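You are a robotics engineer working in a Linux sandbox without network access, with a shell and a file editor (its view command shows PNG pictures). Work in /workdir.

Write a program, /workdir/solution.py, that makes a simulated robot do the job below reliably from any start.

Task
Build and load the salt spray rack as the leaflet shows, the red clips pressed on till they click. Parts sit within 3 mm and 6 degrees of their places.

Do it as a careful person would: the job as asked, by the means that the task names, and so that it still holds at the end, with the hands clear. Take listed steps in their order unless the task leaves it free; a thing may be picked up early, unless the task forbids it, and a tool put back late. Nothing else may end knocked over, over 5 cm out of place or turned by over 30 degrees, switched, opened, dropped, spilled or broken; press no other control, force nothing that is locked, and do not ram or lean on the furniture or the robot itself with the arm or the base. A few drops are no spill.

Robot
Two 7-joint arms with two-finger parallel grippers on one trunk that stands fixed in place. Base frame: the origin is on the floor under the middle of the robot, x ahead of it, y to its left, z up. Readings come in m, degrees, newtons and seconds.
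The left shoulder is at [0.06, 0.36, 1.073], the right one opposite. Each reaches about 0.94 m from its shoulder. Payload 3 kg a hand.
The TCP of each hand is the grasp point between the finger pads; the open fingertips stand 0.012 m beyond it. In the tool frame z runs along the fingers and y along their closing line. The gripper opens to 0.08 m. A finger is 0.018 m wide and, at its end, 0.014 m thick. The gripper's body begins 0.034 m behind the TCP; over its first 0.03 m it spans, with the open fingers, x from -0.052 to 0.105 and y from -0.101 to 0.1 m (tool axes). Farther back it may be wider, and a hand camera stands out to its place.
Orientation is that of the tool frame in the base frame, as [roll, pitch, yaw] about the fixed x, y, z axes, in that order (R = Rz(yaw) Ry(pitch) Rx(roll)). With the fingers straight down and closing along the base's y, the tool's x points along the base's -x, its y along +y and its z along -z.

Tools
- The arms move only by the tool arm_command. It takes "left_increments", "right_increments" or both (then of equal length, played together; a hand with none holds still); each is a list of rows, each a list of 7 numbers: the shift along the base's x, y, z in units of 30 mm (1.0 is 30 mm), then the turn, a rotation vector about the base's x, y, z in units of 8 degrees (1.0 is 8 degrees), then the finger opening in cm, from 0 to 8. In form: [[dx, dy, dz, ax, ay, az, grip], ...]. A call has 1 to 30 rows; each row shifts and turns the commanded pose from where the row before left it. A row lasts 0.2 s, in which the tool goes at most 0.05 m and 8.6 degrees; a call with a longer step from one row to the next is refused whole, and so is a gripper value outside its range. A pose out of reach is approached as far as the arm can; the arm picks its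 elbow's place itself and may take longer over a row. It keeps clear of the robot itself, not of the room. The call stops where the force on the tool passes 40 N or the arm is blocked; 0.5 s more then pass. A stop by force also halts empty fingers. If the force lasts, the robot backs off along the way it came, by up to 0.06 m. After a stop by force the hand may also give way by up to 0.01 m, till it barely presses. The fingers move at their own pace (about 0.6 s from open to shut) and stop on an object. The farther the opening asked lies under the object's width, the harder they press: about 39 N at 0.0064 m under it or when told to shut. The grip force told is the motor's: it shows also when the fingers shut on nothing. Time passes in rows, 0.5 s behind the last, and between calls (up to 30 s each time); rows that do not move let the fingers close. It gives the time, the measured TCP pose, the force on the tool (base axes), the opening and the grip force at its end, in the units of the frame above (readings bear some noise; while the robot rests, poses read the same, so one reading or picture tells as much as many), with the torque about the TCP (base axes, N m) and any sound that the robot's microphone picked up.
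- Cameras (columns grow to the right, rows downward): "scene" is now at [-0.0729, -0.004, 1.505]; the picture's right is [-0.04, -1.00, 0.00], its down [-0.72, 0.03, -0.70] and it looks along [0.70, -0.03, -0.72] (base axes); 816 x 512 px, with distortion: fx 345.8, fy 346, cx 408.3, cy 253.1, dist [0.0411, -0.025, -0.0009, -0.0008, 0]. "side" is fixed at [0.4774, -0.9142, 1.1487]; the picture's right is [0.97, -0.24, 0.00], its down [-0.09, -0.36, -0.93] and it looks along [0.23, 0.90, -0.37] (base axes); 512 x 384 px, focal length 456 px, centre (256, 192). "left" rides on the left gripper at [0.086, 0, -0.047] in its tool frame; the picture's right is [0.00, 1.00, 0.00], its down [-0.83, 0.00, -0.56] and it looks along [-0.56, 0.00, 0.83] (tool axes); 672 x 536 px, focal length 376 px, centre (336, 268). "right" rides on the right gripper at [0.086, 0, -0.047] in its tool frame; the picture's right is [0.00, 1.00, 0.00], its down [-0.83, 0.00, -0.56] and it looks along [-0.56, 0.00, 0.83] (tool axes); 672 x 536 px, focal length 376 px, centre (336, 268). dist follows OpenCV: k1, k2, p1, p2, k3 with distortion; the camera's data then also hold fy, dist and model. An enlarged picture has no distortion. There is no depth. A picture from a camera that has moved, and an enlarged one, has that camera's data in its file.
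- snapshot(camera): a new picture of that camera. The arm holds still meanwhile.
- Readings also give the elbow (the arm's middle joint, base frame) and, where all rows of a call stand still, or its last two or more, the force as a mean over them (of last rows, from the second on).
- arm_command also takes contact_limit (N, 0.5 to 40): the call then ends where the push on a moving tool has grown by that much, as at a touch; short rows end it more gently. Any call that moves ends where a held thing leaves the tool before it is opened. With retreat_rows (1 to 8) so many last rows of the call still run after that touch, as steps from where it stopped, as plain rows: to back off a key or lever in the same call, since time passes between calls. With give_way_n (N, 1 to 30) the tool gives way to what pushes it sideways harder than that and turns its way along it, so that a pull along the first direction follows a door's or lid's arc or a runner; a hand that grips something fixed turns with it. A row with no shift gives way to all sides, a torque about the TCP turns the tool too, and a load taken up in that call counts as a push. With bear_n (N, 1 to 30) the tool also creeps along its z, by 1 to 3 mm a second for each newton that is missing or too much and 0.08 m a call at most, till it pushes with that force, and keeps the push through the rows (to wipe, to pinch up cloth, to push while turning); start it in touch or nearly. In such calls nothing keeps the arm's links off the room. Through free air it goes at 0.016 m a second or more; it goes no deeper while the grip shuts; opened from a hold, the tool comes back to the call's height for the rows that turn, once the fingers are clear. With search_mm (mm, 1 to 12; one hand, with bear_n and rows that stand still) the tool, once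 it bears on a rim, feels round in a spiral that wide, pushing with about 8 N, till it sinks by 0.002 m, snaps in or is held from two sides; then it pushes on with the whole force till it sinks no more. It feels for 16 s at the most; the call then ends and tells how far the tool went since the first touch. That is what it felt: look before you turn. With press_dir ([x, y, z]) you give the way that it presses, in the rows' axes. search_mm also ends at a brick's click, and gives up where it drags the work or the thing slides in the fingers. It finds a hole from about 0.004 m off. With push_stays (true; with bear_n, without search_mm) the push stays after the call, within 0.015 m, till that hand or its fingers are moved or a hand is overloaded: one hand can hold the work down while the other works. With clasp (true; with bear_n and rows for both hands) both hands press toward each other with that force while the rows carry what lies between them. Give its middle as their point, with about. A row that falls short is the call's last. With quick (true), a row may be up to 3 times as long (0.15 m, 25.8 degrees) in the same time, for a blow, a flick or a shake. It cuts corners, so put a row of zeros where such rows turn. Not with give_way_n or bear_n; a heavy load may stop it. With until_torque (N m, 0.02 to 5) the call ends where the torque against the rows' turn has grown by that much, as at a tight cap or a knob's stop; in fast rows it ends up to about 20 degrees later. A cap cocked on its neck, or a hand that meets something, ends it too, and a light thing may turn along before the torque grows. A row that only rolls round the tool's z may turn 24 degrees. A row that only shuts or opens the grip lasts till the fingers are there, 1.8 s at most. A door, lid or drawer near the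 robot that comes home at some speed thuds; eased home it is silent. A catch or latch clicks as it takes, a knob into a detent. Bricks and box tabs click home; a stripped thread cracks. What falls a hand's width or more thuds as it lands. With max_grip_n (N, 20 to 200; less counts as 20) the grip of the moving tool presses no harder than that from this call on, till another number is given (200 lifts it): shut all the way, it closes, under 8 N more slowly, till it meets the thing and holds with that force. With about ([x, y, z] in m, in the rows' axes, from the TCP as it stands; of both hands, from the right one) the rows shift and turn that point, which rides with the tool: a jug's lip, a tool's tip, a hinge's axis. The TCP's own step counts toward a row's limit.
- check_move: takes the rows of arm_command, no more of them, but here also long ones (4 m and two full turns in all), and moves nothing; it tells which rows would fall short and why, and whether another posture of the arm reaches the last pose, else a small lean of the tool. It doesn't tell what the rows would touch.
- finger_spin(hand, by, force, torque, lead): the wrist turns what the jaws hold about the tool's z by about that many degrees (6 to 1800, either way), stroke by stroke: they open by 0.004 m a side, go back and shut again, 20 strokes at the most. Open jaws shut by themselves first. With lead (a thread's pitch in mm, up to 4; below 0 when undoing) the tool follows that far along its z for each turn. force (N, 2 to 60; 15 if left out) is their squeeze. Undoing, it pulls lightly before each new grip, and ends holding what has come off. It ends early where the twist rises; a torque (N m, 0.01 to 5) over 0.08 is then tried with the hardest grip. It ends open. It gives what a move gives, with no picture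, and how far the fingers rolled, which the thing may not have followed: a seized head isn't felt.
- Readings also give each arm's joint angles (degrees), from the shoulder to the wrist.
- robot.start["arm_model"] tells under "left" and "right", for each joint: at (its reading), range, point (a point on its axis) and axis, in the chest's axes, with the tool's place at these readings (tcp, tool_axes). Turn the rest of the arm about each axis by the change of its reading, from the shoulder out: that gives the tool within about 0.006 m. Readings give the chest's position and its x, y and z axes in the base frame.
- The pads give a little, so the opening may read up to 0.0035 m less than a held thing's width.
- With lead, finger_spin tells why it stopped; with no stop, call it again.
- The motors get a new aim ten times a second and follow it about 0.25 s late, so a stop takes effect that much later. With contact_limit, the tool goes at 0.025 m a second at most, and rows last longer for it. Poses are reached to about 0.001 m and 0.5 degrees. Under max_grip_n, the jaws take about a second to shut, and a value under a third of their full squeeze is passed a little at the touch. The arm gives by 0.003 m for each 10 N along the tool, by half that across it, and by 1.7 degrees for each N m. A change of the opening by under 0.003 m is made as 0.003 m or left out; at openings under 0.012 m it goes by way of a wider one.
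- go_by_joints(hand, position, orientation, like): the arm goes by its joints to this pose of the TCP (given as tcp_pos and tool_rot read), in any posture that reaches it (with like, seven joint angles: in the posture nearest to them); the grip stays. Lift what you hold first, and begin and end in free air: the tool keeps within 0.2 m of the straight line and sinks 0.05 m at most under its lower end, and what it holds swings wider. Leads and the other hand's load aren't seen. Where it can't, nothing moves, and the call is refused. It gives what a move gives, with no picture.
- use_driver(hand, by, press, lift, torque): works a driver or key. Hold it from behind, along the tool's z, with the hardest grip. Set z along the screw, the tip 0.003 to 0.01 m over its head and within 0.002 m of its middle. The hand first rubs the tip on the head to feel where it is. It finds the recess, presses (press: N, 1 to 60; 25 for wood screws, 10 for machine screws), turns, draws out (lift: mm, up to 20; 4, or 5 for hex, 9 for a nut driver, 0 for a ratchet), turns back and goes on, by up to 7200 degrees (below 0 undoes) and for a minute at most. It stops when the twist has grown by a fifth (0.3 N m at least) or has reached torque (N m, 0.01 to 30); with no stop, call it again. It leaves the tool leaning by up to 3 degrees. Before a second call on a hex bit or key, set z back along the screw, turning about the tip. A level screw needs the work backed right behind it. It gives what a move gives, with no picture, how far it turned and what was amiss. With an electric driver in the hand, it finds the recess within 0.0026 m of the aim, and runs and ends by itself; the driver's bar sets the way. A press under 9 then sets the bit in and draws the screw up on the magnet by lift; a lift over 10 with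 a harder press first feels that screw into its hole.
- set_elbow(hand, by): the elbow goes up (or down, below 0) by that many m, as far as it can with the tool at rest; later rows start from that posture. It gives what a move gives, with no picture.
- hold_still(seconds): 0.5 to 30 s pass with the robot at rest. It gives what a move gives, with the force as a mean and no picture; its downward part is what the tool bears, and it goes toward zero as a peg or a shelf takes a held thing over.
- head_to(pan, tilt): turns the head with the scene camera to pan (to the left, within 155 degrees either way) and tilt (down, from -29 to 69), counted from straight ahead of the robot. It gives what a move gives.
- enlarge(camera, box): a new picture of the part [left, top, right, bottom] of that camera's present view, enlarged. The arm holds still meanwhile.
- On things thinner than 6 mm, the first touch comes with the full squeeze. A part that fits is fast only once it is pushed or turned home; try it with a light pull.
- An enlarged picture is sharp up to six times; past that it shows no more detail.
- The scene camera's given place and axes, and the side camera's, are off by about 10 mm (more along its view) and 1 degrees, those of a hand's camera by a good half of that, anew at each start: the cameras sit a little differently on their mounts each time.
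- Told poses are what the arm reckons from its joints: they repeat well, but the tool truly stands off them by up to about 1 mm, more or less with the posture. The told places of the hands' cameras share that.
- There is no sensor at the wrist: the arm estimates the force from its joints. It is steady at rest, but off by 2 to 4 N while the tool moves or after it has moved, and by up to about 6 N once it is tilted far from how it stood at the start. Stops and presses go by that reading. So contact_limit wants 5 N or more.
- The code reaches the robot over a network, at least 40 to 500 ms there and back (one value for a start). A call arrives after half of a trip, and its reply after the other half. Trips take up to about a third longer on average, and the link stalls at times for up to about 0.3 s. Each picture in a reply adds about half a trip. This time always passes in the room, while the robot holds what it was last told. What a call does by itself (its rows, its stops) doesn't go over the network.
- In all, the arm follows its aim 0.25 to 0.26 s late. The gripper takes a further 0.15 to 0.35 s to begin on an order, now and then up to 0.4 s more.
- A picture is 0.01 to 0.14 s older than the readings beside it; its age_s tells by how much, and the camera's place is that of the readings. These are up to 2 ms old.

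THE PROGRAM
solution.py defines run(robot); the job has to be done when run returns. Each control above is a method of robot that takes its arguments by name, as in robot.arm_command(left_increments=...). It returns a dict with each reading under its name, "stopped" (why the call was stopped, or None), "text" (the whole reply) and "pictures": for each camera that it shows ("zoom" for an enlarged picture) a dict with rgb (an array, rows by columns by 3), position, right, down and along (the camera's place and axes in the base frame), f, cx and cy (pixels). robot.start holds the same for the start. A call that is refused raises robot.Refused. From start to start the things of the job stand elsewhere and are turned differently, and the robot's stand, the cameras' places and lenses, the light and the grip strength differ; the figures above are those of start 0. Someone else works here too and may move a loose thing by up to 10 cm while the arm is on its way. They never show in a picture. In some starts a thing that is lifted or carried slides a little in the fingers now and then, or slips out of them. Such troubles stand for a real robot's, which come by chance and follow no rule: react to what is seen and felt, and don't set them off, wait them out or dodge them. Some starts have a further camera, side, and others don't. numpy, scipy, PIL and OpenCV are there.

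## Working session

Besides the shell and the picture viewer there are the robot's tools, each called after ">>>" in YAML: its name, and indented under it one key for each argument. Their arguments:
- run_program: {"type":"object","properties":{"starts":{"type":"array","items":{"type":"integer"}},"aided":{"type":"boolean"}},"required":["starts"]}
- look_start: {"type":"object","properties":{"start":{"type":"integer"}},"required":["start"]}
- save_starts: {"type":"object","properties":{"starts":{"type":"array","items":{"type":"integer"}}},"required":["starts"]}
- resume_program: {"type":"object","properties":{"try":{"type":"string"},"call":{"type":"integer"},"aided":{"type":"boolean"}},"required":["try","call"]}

Start 0 reads:
time: 0.0
left_tcp_pos: [0.6372, 0.1393, 1.0257]
left_tool_rot: [-179.8, 0.1, -179.9]
left_wrist_force: [0.0, 0.0, 0.0]
left_torque: [0.0, 0.0, 0.0]
left_opening: 0.08
left_grasp_force: 0.0
left_joint angles: [16.0, 14.2, 5.3, 106.8, -1.3, 58.8, 22.0]
left_elbow: [0.209, 0.309, 1.3592]
right_tcp_pos: [0.4702, -0.2841, 1.0604]
right_tool_rot: [180.0, 0.0, -180.0]
right_wrist_force: [0.0, 0.0, 0.0]
right_torque: [0.0, 0.0, 0.0]
right_opening: 0.08
right_grasp_force: 0.0
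right_joint angles: [5.4, -22.0, 4.9, 143.3, 2.1, 58.7, 8.8]
right_elbow: [0.0168, -0.3568, 1.3969]
chest position: [-0.0, 0.0001, 1.0731]
chest axes: [[1.0, 0.0, 0.0], [0.0, 1.0, 0.0], [0.0, 0.0, 1.0]]
head pan, tilt: [-2.5, 45.8]
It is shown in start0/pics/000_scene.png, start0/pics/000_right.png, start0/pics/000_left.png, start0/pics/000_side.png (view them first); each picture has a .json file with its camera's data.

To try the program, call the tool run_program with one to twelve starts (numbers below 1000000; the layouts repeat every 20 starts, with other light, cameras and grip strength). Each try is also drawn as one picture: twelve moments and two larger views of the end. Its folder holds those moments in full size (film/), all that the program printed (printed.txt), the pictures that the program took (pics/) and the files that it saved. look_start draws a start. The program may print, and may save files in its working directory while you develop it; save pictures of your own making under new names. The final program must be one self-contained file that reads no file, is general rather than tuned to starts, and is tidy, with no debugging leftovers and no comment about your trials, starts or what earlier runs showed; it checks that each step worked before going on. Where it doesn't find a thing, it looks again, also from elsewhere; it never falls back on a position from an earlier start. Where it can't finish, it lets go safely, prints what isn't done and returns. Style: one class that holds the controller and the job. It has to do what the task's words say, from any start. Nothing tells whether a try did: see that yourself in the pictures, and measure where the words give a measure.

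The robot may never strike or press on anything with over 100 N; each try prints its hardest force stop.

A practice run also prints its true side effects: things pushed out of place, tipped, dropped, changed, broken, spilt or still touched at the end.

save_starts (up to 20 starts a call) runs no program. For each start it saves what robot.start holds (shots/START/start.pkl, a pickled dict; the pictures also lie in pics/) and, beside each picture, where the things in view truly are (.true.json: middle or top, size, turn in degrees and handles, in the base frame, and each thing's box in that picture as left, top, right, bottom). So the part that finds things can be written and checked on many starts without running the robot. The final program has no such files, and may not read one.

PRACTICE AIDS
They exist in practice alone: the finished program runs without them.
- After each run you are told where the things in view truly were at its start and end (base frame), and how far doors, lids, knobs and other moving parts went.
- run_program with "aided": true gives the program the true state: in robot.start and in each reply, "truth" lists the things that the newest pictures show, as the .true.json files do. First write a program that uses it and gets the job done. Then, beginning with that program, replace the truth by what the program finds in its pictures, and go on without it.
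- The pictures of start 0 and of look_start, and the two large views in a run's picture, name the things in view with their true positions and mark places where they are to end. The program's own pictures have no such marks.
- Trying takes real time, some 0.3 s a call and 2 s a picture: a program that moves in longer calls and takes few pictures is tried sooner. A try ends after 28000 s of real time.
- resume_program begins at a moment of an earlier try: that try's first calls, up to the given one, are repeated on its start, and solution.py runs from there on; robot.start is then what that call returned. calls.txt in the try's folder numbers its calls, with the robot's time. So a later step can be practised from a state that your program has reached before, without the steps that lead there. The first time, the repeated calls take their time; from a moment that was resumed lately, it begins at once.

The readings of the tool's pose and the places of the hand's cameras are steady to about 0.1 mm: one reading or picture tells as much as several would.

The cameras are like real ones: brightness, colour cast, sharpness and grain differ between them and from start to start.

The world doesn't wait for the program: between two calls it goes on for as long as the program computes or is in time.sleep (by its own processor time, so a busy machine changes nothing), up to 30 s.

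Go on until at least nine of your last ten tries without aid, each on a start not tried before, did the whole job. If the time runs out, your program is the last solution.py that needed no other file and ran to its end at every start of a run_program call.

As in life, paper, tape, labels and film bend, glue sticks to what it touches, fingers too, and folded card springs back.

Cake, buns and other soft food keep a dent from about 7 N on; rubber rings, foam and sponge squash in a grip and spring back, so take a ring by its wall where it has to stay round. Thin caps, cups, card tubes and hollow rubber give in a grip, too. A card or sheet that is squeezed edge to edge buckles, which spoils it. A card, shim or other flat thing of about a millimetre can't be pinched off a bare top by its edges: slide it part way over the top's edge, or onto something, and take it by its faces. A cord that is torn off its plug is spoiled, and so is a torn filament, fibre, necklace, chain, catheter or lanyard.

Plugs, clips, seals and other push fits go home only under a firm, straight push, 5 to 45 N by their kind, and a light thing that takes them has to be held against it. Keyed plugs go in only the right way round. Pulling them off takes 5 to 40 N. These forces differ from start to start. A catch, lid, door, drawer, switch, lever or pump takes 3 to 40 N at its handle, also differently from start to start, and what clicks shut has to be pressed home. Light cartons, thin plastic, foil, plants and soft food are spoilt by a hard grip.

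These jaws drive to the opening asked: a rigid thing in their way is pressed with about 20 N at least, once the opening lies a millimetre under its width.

```bash
cd /workdir; ls -laR . | head -50; cat start0/pics/*.json; nproc; free -g; python3 -c "import cv2, scipy, numpy; print(cv2.__version__, scipy.__version__, numpy.__version__)"
```

```text
.:
total 16
drwxr-xr-x  4 agent agent 4096 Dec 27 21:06 .
drwxr-xr-x 22 root  root  4096 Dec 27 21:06 ..
drwxr-xr-x  2 agent agent 4096 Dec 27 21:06 pics
drwxr-xr-x  3 agent agent 4096 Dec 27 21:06 start0

./pics:
total 8
drwxr-xr-x 2 agent agent 4096 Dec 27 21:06 .
drwxr-xr-x 4 agent agent 4096 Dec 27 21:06 ..

./start0:
total 12
drwxr-xr-x 3 agent agent 4096 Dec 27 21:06 .
drwxr-xr-x 4 agent agent 4096 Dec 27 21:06 ..
drwxr-xr-x 2 agent agent 4096 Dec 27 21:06 pics

./start0/pics:
total 1948
drwxr-xr-x 2 agent agent   4096 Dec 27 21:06 .
drwxr-xr-x 3 agent agent   4096 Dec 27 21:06 ..
-rw-r--r-- 1 agent agent    196 Jan  1  1970 000_left.json
-rw-r--r-- 1 agent agent 470680 Jan  1  1970 000_left.png
-rw-r--r-- 1 agent agent    196 Jan  1  1970 000_right.json
-rw-r--r-- 1 agent agent 513733 Jan  1  1970 000_right.png
-rw-r--r-- 1 agent agent    276 Jan  1  1970 000_scene.json
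-rw-r--r-- 1 agent agent 645387 Jan  1  1970 000_scene.png
-rw-r--r-- 1 agent agent    198 Jan  1  1970 000_side.json
-rw-r--r-- 1 agent agent 333386 Jan  1  1970 000_side.png
{"position": [0.5507, 0.139, 1.0732], "right": [-0.0027, 1.0, -0.0037], "down": [0.8256, 0.0043, 0.5644], "along": [0.5644, -0.0015, -0.8256], "f": 376.1, "cx": 336.0, "cy": 268.0, "age_s": 0.042}{"position": [0.3847, -0.2829, 1.1079], "right": [-0.0005, 1.0, -0.0006], "down": [0.827, 0.0009, 0.5622], "along": [0.5622, -0.0002, -0.827], "f": 376.1, "cx": 336.0, "cy": 268.0, "age_s": 0.021}{"position": [-0.0729, -0.004, 1.505], "right": [-0.0438, -0.999, 0.0], "down": [-0.7166, 0.0314, -0.6968], "along": [0.6961, -0.0305, -0.7172], "f": 345.8, "cx": 408.3, "cy": 253.1, "fy": 346.0, "dist": [0.0411, -0.025, -0.0009, -0.0008, 0], "model": "radial", "age_s": 0.03}{"position": [0.4774, -0.9142, 1.1487], "right": [0.9696, -0.2447, 0.0], "down": [-0.0916, -0.3628, -0.9274], "along": [0.227, 0.8992, -0.3741], "f": 456.0, "cx": 256.0, "cy": 192.0, "age_s": 0.025}2
               total        used        free      shared  buff/cache   available
Mem:               3           0           3           0           0           3
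Swap:              0           0           0
4.12.0 1.16.1 2.3.5
```

View /workdir/start0/pics/000_scene.png

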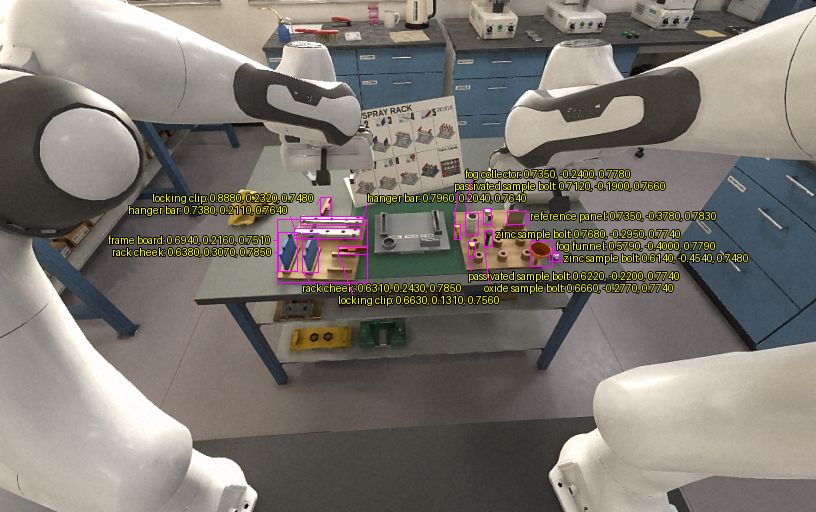

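View /workdir/start0/pics/000_right.png

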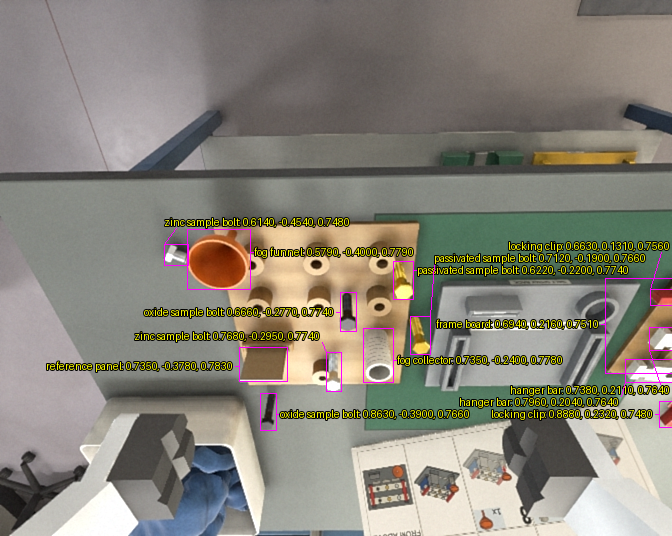

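View /workdir/start0/pics/000_left.png

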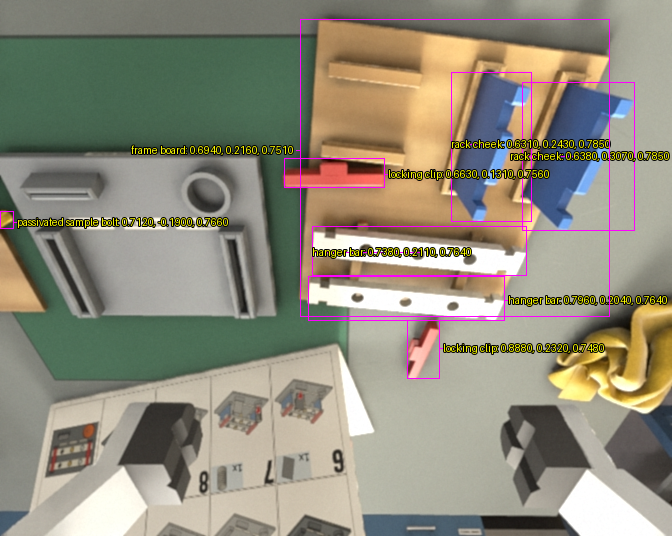

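View /workdir/start0/pics/000_side.png

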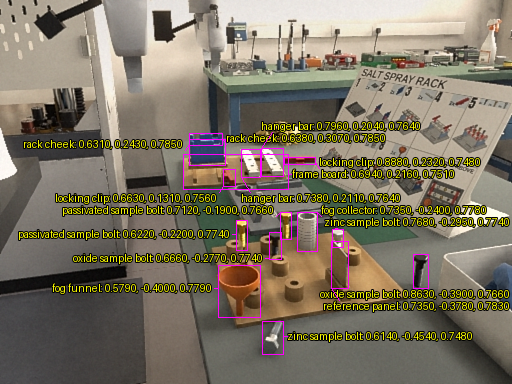

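>>> save_starts:
  starts: [0,1,2,3,4,5,6,7,8,9,10,11,12,13,14,15,16,17,18,19]

```text
shots/0: start.pkl, pics/000_scene.true.json, pics/000_right.true.json, pics/000_left.true.json, pics/000_side.true.json
shots/1: start.pkl, pics/000_scene.true.json, pics/000_right.true.json, pics/000_left.true.json, pics/000_side.true.json
shots/2: start.pkl, pics/000_scene.true.json, pics/000_right.true.json, pics/000_left.true.json, pics/000_side.true.json
shots/3: start.pkl, pics/000_scene.true.json, pics/000_right.true.json, pics/000_left.true.json, pics/000_side.true.json
shots/4: start.pkl, pics/000_scene.true.json, pics/000_right.true.json, pics/000_left.true.json, pics/000_side.true.json
shots/5: start.pkl, pics/000_scene.true.json, pics/000_right.true.json, pics/000_left.true.json, pics/000_side.true.json
shots/6: start.pkl, pics/000_scene.true.json, pics/000_right.true.json, pics/000_left.true.json, pics/000_side.true.json
shots/7: start.pkl, pics/000_scene.true.json, pics/000_right.true.json, pics/000_left.true.json, pics/000_side.true.json
shots/8: start.pkl, pics/000_scene.true.json, pics/000_right.true.json, pics/000_left.true.json, pics/000_side.true.json
shots/9: start.pkl, pics/000_scene.true.json, pics/000_right.true.json, pics/000_left.true.json, pics/000_side.true.json
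shots/10: start.pkl, pics/000_scene.true.json, pics/000_right.true.json, pics/000_left.true.json, pics/000_side.true.json
shots/11: start.pkl, pics/000_scene.true.json, pics/000_right.true.json, pics/000_left.true.json, pics/000_side.true.json
shots/12: start.pkl, pics/000_scene.true.json, pics/000_right.true.json, pics/000_left.true.json, pics/000_side.true.json
shots/13: start.pkl, pics/000_scene.true.json, pics/000_right.true.json, pics/000_left.true.json, pics/000_side.true.json
shots/14: start.pkl, pics/000_scene.true.json, pics/000_right.true.json, pics/000_left.true.json, pics/000_side.true.json
shots/15: start.pkl, pics/000_scene.true.json, pics/000_right.true.json, pics/000_left.true.json, pics/000_side.true.json
shots/16: start.pkl, pics/000_scene.true.json, pics/000_right.true.json, pics/000_left.true.json, pics/000_side.true.json
shots/17: start.pkl, pics/000_scene.true.json, pics/000_right.true.json, pics/000_left.true.json, pics/000_side.true.json
shots/18: start.pkl, pics/000_scene.true.json, pics/000_right.true.json, pics/000_left.true.json, pics/000_side.true.json
shots/19: start.pkl, pics/000_scene.true.json, pics/000_right.true.json, pics/000_left.true.json, pics/000_side.true.json
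```

```bash
cd /workdir; ls -R shots/0; for f in shots/0/pics/*.true.json; do echo $f; cat $f; echo; done; python3 -c "
import pickle
d=pickle.load(open('shots/0/start.pkl','rb'))
for k,v in d.items():
    if k=='pictures':
        for c,p in v.items(): print(c,{a:(b if a!='rgb' else b.shape) for a,b in p.items()})
    else: print(k,repr(v))
"
```

```text
shots/0:
pics
start.pkl

shots/0/pics:
000_left.json
000_left.png
000_left.true.json
000_right.json
000_right.png
000_right.true.json
000_scene.json
000_scene.png
000_scene.true.json
000_side.json
000_side.png
000_side.true.json
shots/0/pics/000_left.true.json
{"time_s": 0.0, "things": [{"name": "rack cheek", "centre": [0.638, 0.307, 0.785], "size": [0.008, 0.09, 0.075], "yaw": -96.0, "tilt": 0, "foot_top_z": [0.748, 0.823], "box": [522, 82, 634, 230]}, {"name": "hanger bar", "centre": [0.738, 0.211, 0.764], "size": [0.2, 0.026, 0.012], "yaw": -96.0, "tilt": 0, "foot_top_z": [0.758, 0.77], "box": [312, 226, 526, 275]}, {"name": "rack cheek", "centre": [0.631, 0.243, 0.785], "size": [0.008, 0.09, 0.075], "yaw": -96.0, "tilt": 0, "foot_top_z": [0.748, 0.823], "box": [451, 72, 531, 221]}, {"name": "hanger bar", "centre": [0.796, 0.204, 0.764], "size": [0.2, 0.026, 0.012], "yaw": -96.0, "tilt": 0, "foot_top_z": [0.758, 0.77], "box": [308, 276, 504, 320]}, {"name": "zinc sample bolt", "centre": [0.768, -0.295, 0.774], "size": [0.018, 0.021, 0.052], "yaw": -30.0, "tilt": 0, "foot_top_z": [0.748, 0.8]}, {"name": "zinc sample bolt", "centre": [0.614, -0.454, 0.748], "size": [0.018, 0.021, 0.052], "yaw": -28.0, "tilt": 86, "foot_top_z": [0.732, 0.763]}, {"name": "passivated sample bolt", "centre": [0.622, -0.22, 0.774], "size": [0.018, 0.021, 0.052], "yaw": -70.0, "tilt": 0, "foot_top_z": [0.748, 0.8]}, {"name": "passivated sample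 bolt", "centre": [0.712, -0.19, 0.766], "size": [0.018, 0.021, 0.052], "yaw": -168.0, "tilt": 0, "foot_top_z": [0.74, 0.792], "box": [0, 211, 13, 228]}, {"name": "oxide sample bolt", "centre": [0.666, -0.277, 0.774], "size": [0.018, 0.021, 0.052], "yaw": -150.0, "tilt": 0, "foot_top_z": [0.748, 0.8]}, {"name": "oxide sample bolt", "centre": [0.863, -0.39, 0.766], "size": [0.018, 0.021, 0.052], "yaw": 131.0, "tilt": 0, "foot_top_z": [0.74, 0.792]}, {"name": "fog collector", "centre": [0.735, -0.24, 0.778], "size": [0.032, 0.032, 0.06], "yaw": -90.0, "tilt": 0, "foot_top_z": [0.748, 0.808]}, {"name": "fog funnel", "centre": [0.579, -0.4, 0.779], "size": [0.056, 0.056, 0.063], "yaw": 87.0, "tilt": 0, "foot_top_z": [0.748, 0.811]}, {"name": "reference panel", "centre": [0.735, -0.378, 0.783], "size": [0.05, 0.002, 0.07], "yaw": -90.0, "tilt": 0, "foot_top_z": [0.748, 0.818]}, {"name": "locking clip", "centre": [0.888, 0.232, 0.748], "size": [0.016, 0.086, 0.02], "yaw": 79.0, "tilt": 90, "foot_top_z": [0.74, 0.756], "box": [407, 320, 439, 378]}, {"name": "locking clip", "centre": [0.663, 0.131, 0.756], "size": [0.016, 0.086, 0.02], "yaw": -5.0, "tilt": 90, "foot_top_z": [0.748, 0.764], "box": [284, 158, 384, 187]}, {"name": "frame board", "centre": [0.694, 0.216, 0.751], "size": [0.22, 0.26, 0.022], "yaw": -96.0, "tilt": 0, "foot_top_z": [0.74, 0.762], "box": [300, 19, 609, 316]}]}
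shots/0/pics/000_right.true.json
{"time_s": 0.0, "things": [{"name": "rack cheek", "centre": [0.638, 0.307, 0.785], "size": [0.008, 0.09, 0.075], "yaw": -96.0, "tilt": 0, "foot_top_z": [0.748, 0.823]}, {"name": "hanger bar", "centre": [0.738, 0.211, 0.764], "size": [0.2, 0.026, 0.012], "yaw": -96.0, "tilt": 0, "foot_top_z": [0.758, 0.77], "box": [649, 327, 672, 350]}, {"name": "rack cheek", "centre": [0.631, 0.243, 0.785], "size": [0.008, 0.09, 0.075], "yaw": -96.0, "tilt": 0, "foot_top_z": [0.748, 0.823]}, {"name": "hanger bar", "centre": [0.796, 0.204, 0.764], "size": [0.2, 0.026, 0.012], "yaw": -96.0, "tilt": 0, "foot_top_z": [0.758, 0.77], "box": [625, 359, 672, 382]}, {"name": "zinc sample bolt", "centre": [0.768, -0.295, 0.774], "size": [0.018, 0.021, 0.052], "yaw": -30.0, "tilt": 0, "foot_top_z": [0.748, 0.8], "box": [326, 352, 341, 391]}, {"name": "zinc sample bolt", "centre": [0.614, -0.454, 0.748], "size": [0.018, 0.021, 0.052], "yaw": -28.0, "tilt": 86, "foot_top_z": [0.732, 0.763], "box": [164, 244, 188, 265]}, {"name": "passivated sample bolt", "centre": [0.622, -0.22, 0.774], "size": [0.018, 0.021, 0.052], "yaw": -70.0, "tilt": 0, "foot_top_z": [0.748, 0.8], "box": [393, 261, 413, 299]}, {"name": "passivated sample bolt", "centre": [0.712, -0.19, 0.766], "size": [0.018, 0.021, 0.052], "yaw": -168.0, "tilt": 0, "foot_top_z": [0.74, 0.792], "box": [410, 316, 430, 354]}, {"name": "oxide sample bolt", "centre": [0.666, -0.277, 0.774], "size": [0.018, 0.021, 0.052], "yaw": -150.0, "tilt": 0, "foot_top_z": [0.748, 0.8], "box": [340, 292, 356, 331]}, {"name": "oxide sample bolt", "centre": [0.863, -0.39, 0.766], "size": [0.018, 0.021, 0.052], "yaw": 131.0, "tilt": 0, "foot_top_z": [0.74, 0.792], "box": [260, 393, 276, 430]}, {"name": "fog collector", "centre": [0.735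, -0.24, 0.778], "size": [0.032, 0.032, 0.06], "yaw": -90.0, "tilt": 0, "foot_top_z": [0.748, 0.808], "box": [363, 328, 393, 382]}, {"name": "fog funnel", "centre": [0.579, -0.4, 0.779], "size": [0.056, 0.056, 0.063], "yaw": 87.0, "tilt": 0, "foot_top_z": [0.748, 0.811], "box": [187, 229, 250, 289]}, {"name": "reference panel", "centre": [0.735, -0.378, 0.783], "size": [0.05, 0.002, 0.07], "yaw": -90.0, "tilt": 0, "foot_top_z": [0.748, 0.818], "box": [239, 347, 287, 381]}, {"name": "locking clip", "centre": [0.888, 0.232, 0.748], "size": [0.016, 0.086, 0.02], "yaw": 79.0, "tilt": 90, "foot_top_z": [0.74, 0.756], "box": [659, 401, 672, 427]}, {"name": "locking clip", "centre": [0.663, 0.131, 0.756], "size": [0.016, 0.086, 0.02], "yaw": -5.0, "tilt": 90, "foot_top_z": [0.748, 0.764], "box": [650, 289, 672, 305]}, {"name": "frame board", "centre": [0.694, 0.216, 0.751], "size": [0.22, 0.26, 0.022], "yaw": -96.0, "tilt": 0, "foot_top_z": [0.74, 0.762], "box": [605, 278, 672, 373]}]}
shots/0/pics/000_scene.true.json
{"time_s": 0.0, "things": [{"name": "rack cheek", "centre": [0.638, 0.307, 0.785], "size": [0.008, 0.09, 0.075], "yaw": -96.0, "tilt": 0, "foot_top_z": [0.748, 0.823], "box": [278, 232, 297, 271]}, {"name": "hanger bar", "centre": [0.738, 0.211, 0.764], "size": [0.2, 0.026, 0.012], "yaw": -96.0, "tilt": 0, "foot_top_z": [0.758, 0.77], "box": [294, 228, 360, 238]}, {"name": "rack cheek", "centre": [0.631, 0.243, 0.785], "size": [0.008, 0.09, 0.075], "yaw": -96.0, "tilt": 0, "foot_top_z": [0.748, 0.823], "box": [302, 233, 318, 272]}, {"name": "hanger bar", "centre": [0.796, 0.204, 0.764], "size": [0.2, 0.026, 0.012], "yaw": -96.0, "tilt": 0, "foot_top_z": [0.758, 0.77], "box": [300, 216, 363, 225]}, {"name": "zinc sample bolt", "centre": [0.768, -0.295, 0.774], "size":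 [0.018, 0.021, 0.052], "yaw": -30.0, "tilt": 0, "foot_top_z": [0.748, 0.8], "box": [483, 208, 491, 224]}, {"name": "zinc sample bolt", "centre": [0.614, -0.454, 0.748], "size": [0.018, 0.021, 0.052], "yaw": -28.0, "tilt": 86, "foot_top_z": [0.732, 0.763], "box": [549, 253, 559, 261]}, {"name": "passivated sample bolt", "centre": [0.622, -0.22, 0.774], "size": [0.018, 0.021, 0.052], "yaw": -70.0, "tilt": 0, "foot_top_z": [0.748, 0.8], "box": [468, 241, 475, 257]}, {"name": "passivated sample bolt", "centre": [0.712, -0.19, 0.766], "size": [0.018, 0.021, 0.052], "yaw": -168.0, "tilt": 0, "foot_top_z": [0.74, 0.792], "box": [454, 224, 460, 239]}, {"name": "oxide sample bolt", "centre": [0.666, -0.277, 0.774], "size": [0.018, 0.021, 0.052], "yaw": -150.0, "tilt": 0, "foot_top_z": [0.748, 0.8], "box": [484, 230, 492, 246]}, {"name": "oxide sample bolt", "centre": [0.863, -0.39, 0.766], "size": [0.018, 0.021, 0.052], "yaw": 131.0, "tilt": 0, "foot_top_z": [0.74, 0.792]}, {"name": "fog collector", "centre": [0.735, -0.24, 0.778], "size": [0.032, 0.032, 0.06], "yaw": -90.0, "tilt": 0, "foot_top_z": [0.748, 0.808], "box": [465, 213, 478, 234]}, {"name": "fog funnel", "centre": [0.579, -0.4, 0.779], "size": [0.056, 0.056, 0.063], "yaw": 87.0, "tilt": 0, "foot_top_z": [0.748, 0.811], "box": [530, 241, 552, 266]}, {"name": "reference panel", "centre": [0.735, -0.378, 0.783], "size": [0.05, 0.002, 0.07], "yaw": -90.0, "tilt": 0, "foot_top_z": [0.748, 0.818], "box": [507, 211, 526, 224]}, {"name": "locking clip", "centre": [0.888, 0.232, 0.748], "size": [0.016, 0.086, 0.02], "yaw": 79.0, "tilt": 90, "foot_top_z": [0.74, 0.756], "box": [320, 197, 331, 216]}, {"name": "locking clip", "centre": [0.663, 0.131, 0.756], "size": [0.016, 0.086, 0.02], "yaw": -5.0, "tilt": 90, "foot_top_z": [0.748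, 0.764], "box": [338, 246, 367, 254]}, {"name": "frame board", "centre": [0.694, 0.216, 0.751], "size": [0.22, 0.26, 0.022], "yaw": -96.0, "tilt": 0, "foot_top_z": [0.74, 0.762], "box": [277, 219, 367, 282]}]}
shots/0/pics/000_side.true.json
{"time_s": 0.0, "things": [{"name": "rack cheek", "centre": [0.638, 0.307, 0.785], "size": [0.008, 0.09, 0.075], "yaw": -96.0, "tilt": 0, "foot_top_z": [0.748, 0.823], "box": [189, 133, 222, 145]}, {"name": "hanger bar", "centre": [0.738, 0.211, 0.764], "size": [0.2, 0.026, 0.012], "yaw": -96.0, "tilt": 0, "foot_top_z": [0.758, 0.77], "box": [241, 149, 260, 177]}, {"name": "rack cheek", "centre": [0.631, 0.243, 0.785], "size": [0.008, 0.09, 0.075], "yaw": -96.0, "tilt": 0, "foot_top_z": [0.748, 0.823], "box": [189, 139, 225, 165]}, {"name": "hanger bar", "centre": [0.796, 0.204, 0.764], "size": [0.2, 0.026, 0.012], "yaw": -96.0, "tilt": 0, "foot_top_z": [0.758, 0.77], "box": [261, 148, 283, 176]}, {"name": "zinc sample bolt", "centre": [0.768, -0.295, 0.774], "size": [0.018, 0.021, 0.052], "yaw": -30.0, "tilt": 0, "foot_top_z": [0.748, 0.8], "box": [332, 229, 343, 247]}, {"name": "zinc sample bolt", "centre": [0.614, -0.454, 0.748], "size": [0.018, 0.021, 0.052], "yaw": -28.0, "tilt": 86, "foot_top_z": [0.732, 0.763], "box": [262, 321, 283, 354]}, {"name": "passivated sample bolt", "centre": [0.622, -0.22, 0.774], "size": [0.018, 0.021, 0.052], "yaw": -70.0, "tilt": 0, "foot_top_z": [0.748, 0.8], "box": [236, 220, 247, 250]}, {"name": "passivated sample bolt", "centre": [0.712, -0.19, 0.766], "size": [0.018, 0.021, 0.052], "yaw": -168.0, "tilt": 0, "foot_top_z": [0.74, 0.792], "box": [280, 212, 291, 239]}, {"name": "oxide sample bolt", "centre": [0.666, -0.277, 0.774], "size": [0.018, 0.021, 0.052], "yaw": -150.0, "tilt": 0, "foot_top_z":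 [0.748, 0.8], "box": [269, 232, 281, 259]}, {"name": "oxide sample bolt", "centre": [0.863, -0.39, 0.766], "size": [0.018, 0.021, 0.052], "yaw": 131.0, "tilt": 0, "foot_top_z": [0.74, 0.792], "box": [413, 254, 428, 288]}, {"name": "fog collector", "centre": [0.735, -0.24, 0.778], "size": [0.032, 0.032, 0.06], "yaw": -90.0, "tilt": 0, "foot_top_z": [0.748, 0.808], "box": [297, 212, 317, 251]}, {"name": "fog funnel", "centre": [0.579, -0.4, 0.779], "size": [0.056, 0.056, 0.063], "yaw": 87.0, "tilt": 0, "foot_top_z": [0.748, 0.811], "box": [218, 265, 260, 317]}, {"name": "reference panel", "centre": [0.735, -0.378, 0.783], "size": [0.05, 0.002, 0.07], "yaw": -90.0, "tilt": 0, "foot_top_z": [0.748, 0.818], "box": [331, 241, 348, 288]}, {"name": "locking clip", "centre": [0.888, 0.232, 0.748], "size": [0.016, 0.086, 0.02], "yaw": 79.0, "tilt": 90, "foot_top_z": [0.74, 0.756], "box": [284, 157, 315, 164]}, {"name": "locking clip", "centre": [0.663, 0.131, 0.756], "size": [0.016, 0.086, 0.02], "yaw": -5.0, "tilt": 90, "foot_top_z": [0.748, 0.764], "box": [223, 169, 235, 186]}, {"name": "frame board", "centre": [0.694, 0.216, 0.751], "size": [0.22, 0.26, 0.022], "yaw": -96.0, "tilt": 0, "foot_top_z": [0.74, 0.762], "box": [183, 154, 288, 189]}]}
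stopped None
text 'time: 0.0\nleft_tcp_pos: [0.6372, 0.1393, 1.0257]\nleft_tool_rot: [-179.8, 0.1, -179.9]\nleft_wrist_force: [0.0, 0.0, 0.0]\nleft_torque: [0.0, 0.0, 0.0]\nleft_opening: 0.08\nleft_grasp_force: 0.0\nleft_joint angles: [16.0, 14.2, 5.3, 106.8, -1.3, 58.8, 22.0]\nleft_elbow: [0.209, 0.309, 1.3592]\nright_tcp_pos: [0.4702, -0.2841, 1.0604]\nright_tool_rot: [180.0, 0.0, -180.0]\nright_wrist_force: [0.0, 0.0, 0.0]\nright_torque: [0.0, 0.0, 0.0]\nright_opening: 0.08\nright_grasp_force: 0.0\nright_joint angles: [5.4, -22.0, 4.9, 143.3, 2.1, 58.7, 8.8]\nright_elbow: [0.0168, -0.3568, 1.3969]\nchest position: [-0.0, 0.0001, 1.0731]\nchest axes: [[1.0, 0.0, 0.0], [0.0, 1.0, 0.0], [0.0, 0.0, 1.0]]\nhead pan, tilt: [-2.5, 45.8]'
time 0.0
left_tcp_pos [0.6372, 0.1393, 1.0257]
left_tool_rot [-179.8, 0.1, -179.9]
left_wrist_force [0.0, 0.0, 0.0]
left_torque [0.0, 0.0, 0.0]
left_opening 0.08
left_grasp_force 0.0
left_joint angles [16.0, 14.2, 5.3, 106.8, -1.3, 58.8, 22.0]
left_elbow [0.209, 0.309, 1.3592]
right_tcp_pos [0.4702, -0.2841, 1.0604]
right_tool_rot [180.0, 0.0, -180.0]
right_wrist_force [0.0, 0.0, 0.0]
right_torque [0.0, 0.0, 0.0]
right_opening 0.08
right_grasp_force 0.0
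right_joint angles [5.4, -22.0, 4.9, 143.3, 2.1, 58.7, 8.8]
right_elbow [0.0168, -0.3568, 1.3969]
chest position [-0.0, 0.0001, 1.0731]
chest axes [[1.0, 0.0, 0.0], [0.0, 1.0, 0.0], [0.0, 0.0, 1.0]]
head pan, tilt [-2.5, 45.8]
scene {'position': array([-0.0729, -0.004 ,  1.505 ]), 'right': array([-0.0438, -0.999 ,  0.    ]), 'down': array([-0.7166,  0.0314, -0.6968]), 'along': array([ 0.6961, -0.0305, -0.7172]), 'f': 345.8, 'cx': 408.3, 'cy': 253.1, 'fy': 346.0, 'dist': array([ 0.0411, -0.025 , -0.0009, -0.0008,  0.    ]), 'model': 'radial', 'age_s': 0.03, 'rgb': (512, 816, 3)}
right {'position': array([ 0.3847, -0.2829,  1.1079]), 'right': array([-5.e-04,  1.e+00, -6.e-04]), 'down': array([0.827 , 0.0009, 0.5622]), 'along': array([ 5.622e-01, -2.000e-04, -8.270e-01]), 'f': 376.1, 'cx': 336.0, 'cy': 268.0, 'age_s': 0.021, 'rgb': (536, 672, 3)}
left {'position': array([0.5507, 0.139 , 1.0732]), 'right': array([-0.0027,  1.    , -0.0037]), 'down': array([0.8256, 0.0043, 0.5644]), 'along': array([ 0.5644, -0.0015, -0.8256]), 'f': 376.1, 'cx': 336.0, 'cy': 268.0, 'age_s': 0.042, 'rgb': (536, 672, 3)}
side {'position': array([ 0.4774, -0.9142,  1.1487]), 'right': array([ 0.9696, -0.2447,  0.    ]), 'down': array([-0.0916, -0.3628, -0.9274]), 'along': array([ 0.227 ,  0.8992, -0.3741]), 'f': 456.0, 'cx': 256.0, 'cy': 192.0, 'age_s': 0.025, 'rgb': (384, 512, 3)}
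arm_model {'left': {'at': [16.01, 14.25, 5.28, 106.79, -1.35, 58.84, 21.96], 'range': [[-164.0, 164.0], [-99.0, 99.0], [-164.0, 164.0], [6.0, 174.0], [-164.0, 164.0], [-33.0, 179.0], [-209.0, 119.0]], 'point': [[0.06, 0.36, 0.0], [0.06, 0.36, 0.0], [0.1348, 0.3386, 0.3063], [0.2092, 0.3093, 0.2861], [0.5549, 0.1726, 0.1592], [0.5549, 0.1726, 0.1592], [0.6368, 0.1395, 0.0525]], 'axis': [[0.0, 0.0, -1.0], [0.2757, 0.9612, 0.0], [-0.2366, 0.0679, -0.9692], [0.3604, 0.9325, -0.0227], [-0.7955, 0.3199, 0.5146], [0.3717, 0.9283, -0.0025], [-0.0022, 0.0036, 1.0]], 'slides': [False, False, False, False, False, False, False], 'tcp': [0.637, 0.1392, -0.0475], 'tool_axes': [[-1.0, -0.0024, -0.0022], [-0.0024, 1.0, -0.0036], [0.0022, -0.0036, -1.0]]}, 'right': {'at': [5.36, -22.05, 4.88, 143.33, 2.12, 58.68, 8.77], 'range': [[-164.0, 164.0], [-99.0, 99.0], [-164.0, 164.0], [6.0, 174.0], [-164.0, 164.0], [-33.0, 179.0], [-209.0, 119.0]], 'point': [[0.06, -0.36, 0.0], [0.06, -0.36, 0.0], [-0.0581, -0.3711, 0.2929], [0.0171, -0.357, 0.3237], [0.3832, -0.2974, 0.1944], [0.3832, -0.2974, 0.1944], [0.4701, -0.284, 0.0874]], 'axis': [[0.0, 0.0, 1.0], [-0.0933, 0.9956, 0.0], [-0.3737, -0.035, 0.9269], [-0.1715, 0.9847, -0.0319], [0.8441, 0.1302, -0.5202], [-0.1526, 0.9883, -0.0003], [-0.0004, -0.0004, -1.0]], 'slides': [False, False, False, False, False, False, False], 'tcp': [0.47, -0.2841, -0.0126], 'tool_axes': [[-1.0, 0.0, 0.0004], [0.0, 1.0, -0.0004], [-0.0004, -0.0004, -1.0]]}}
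```

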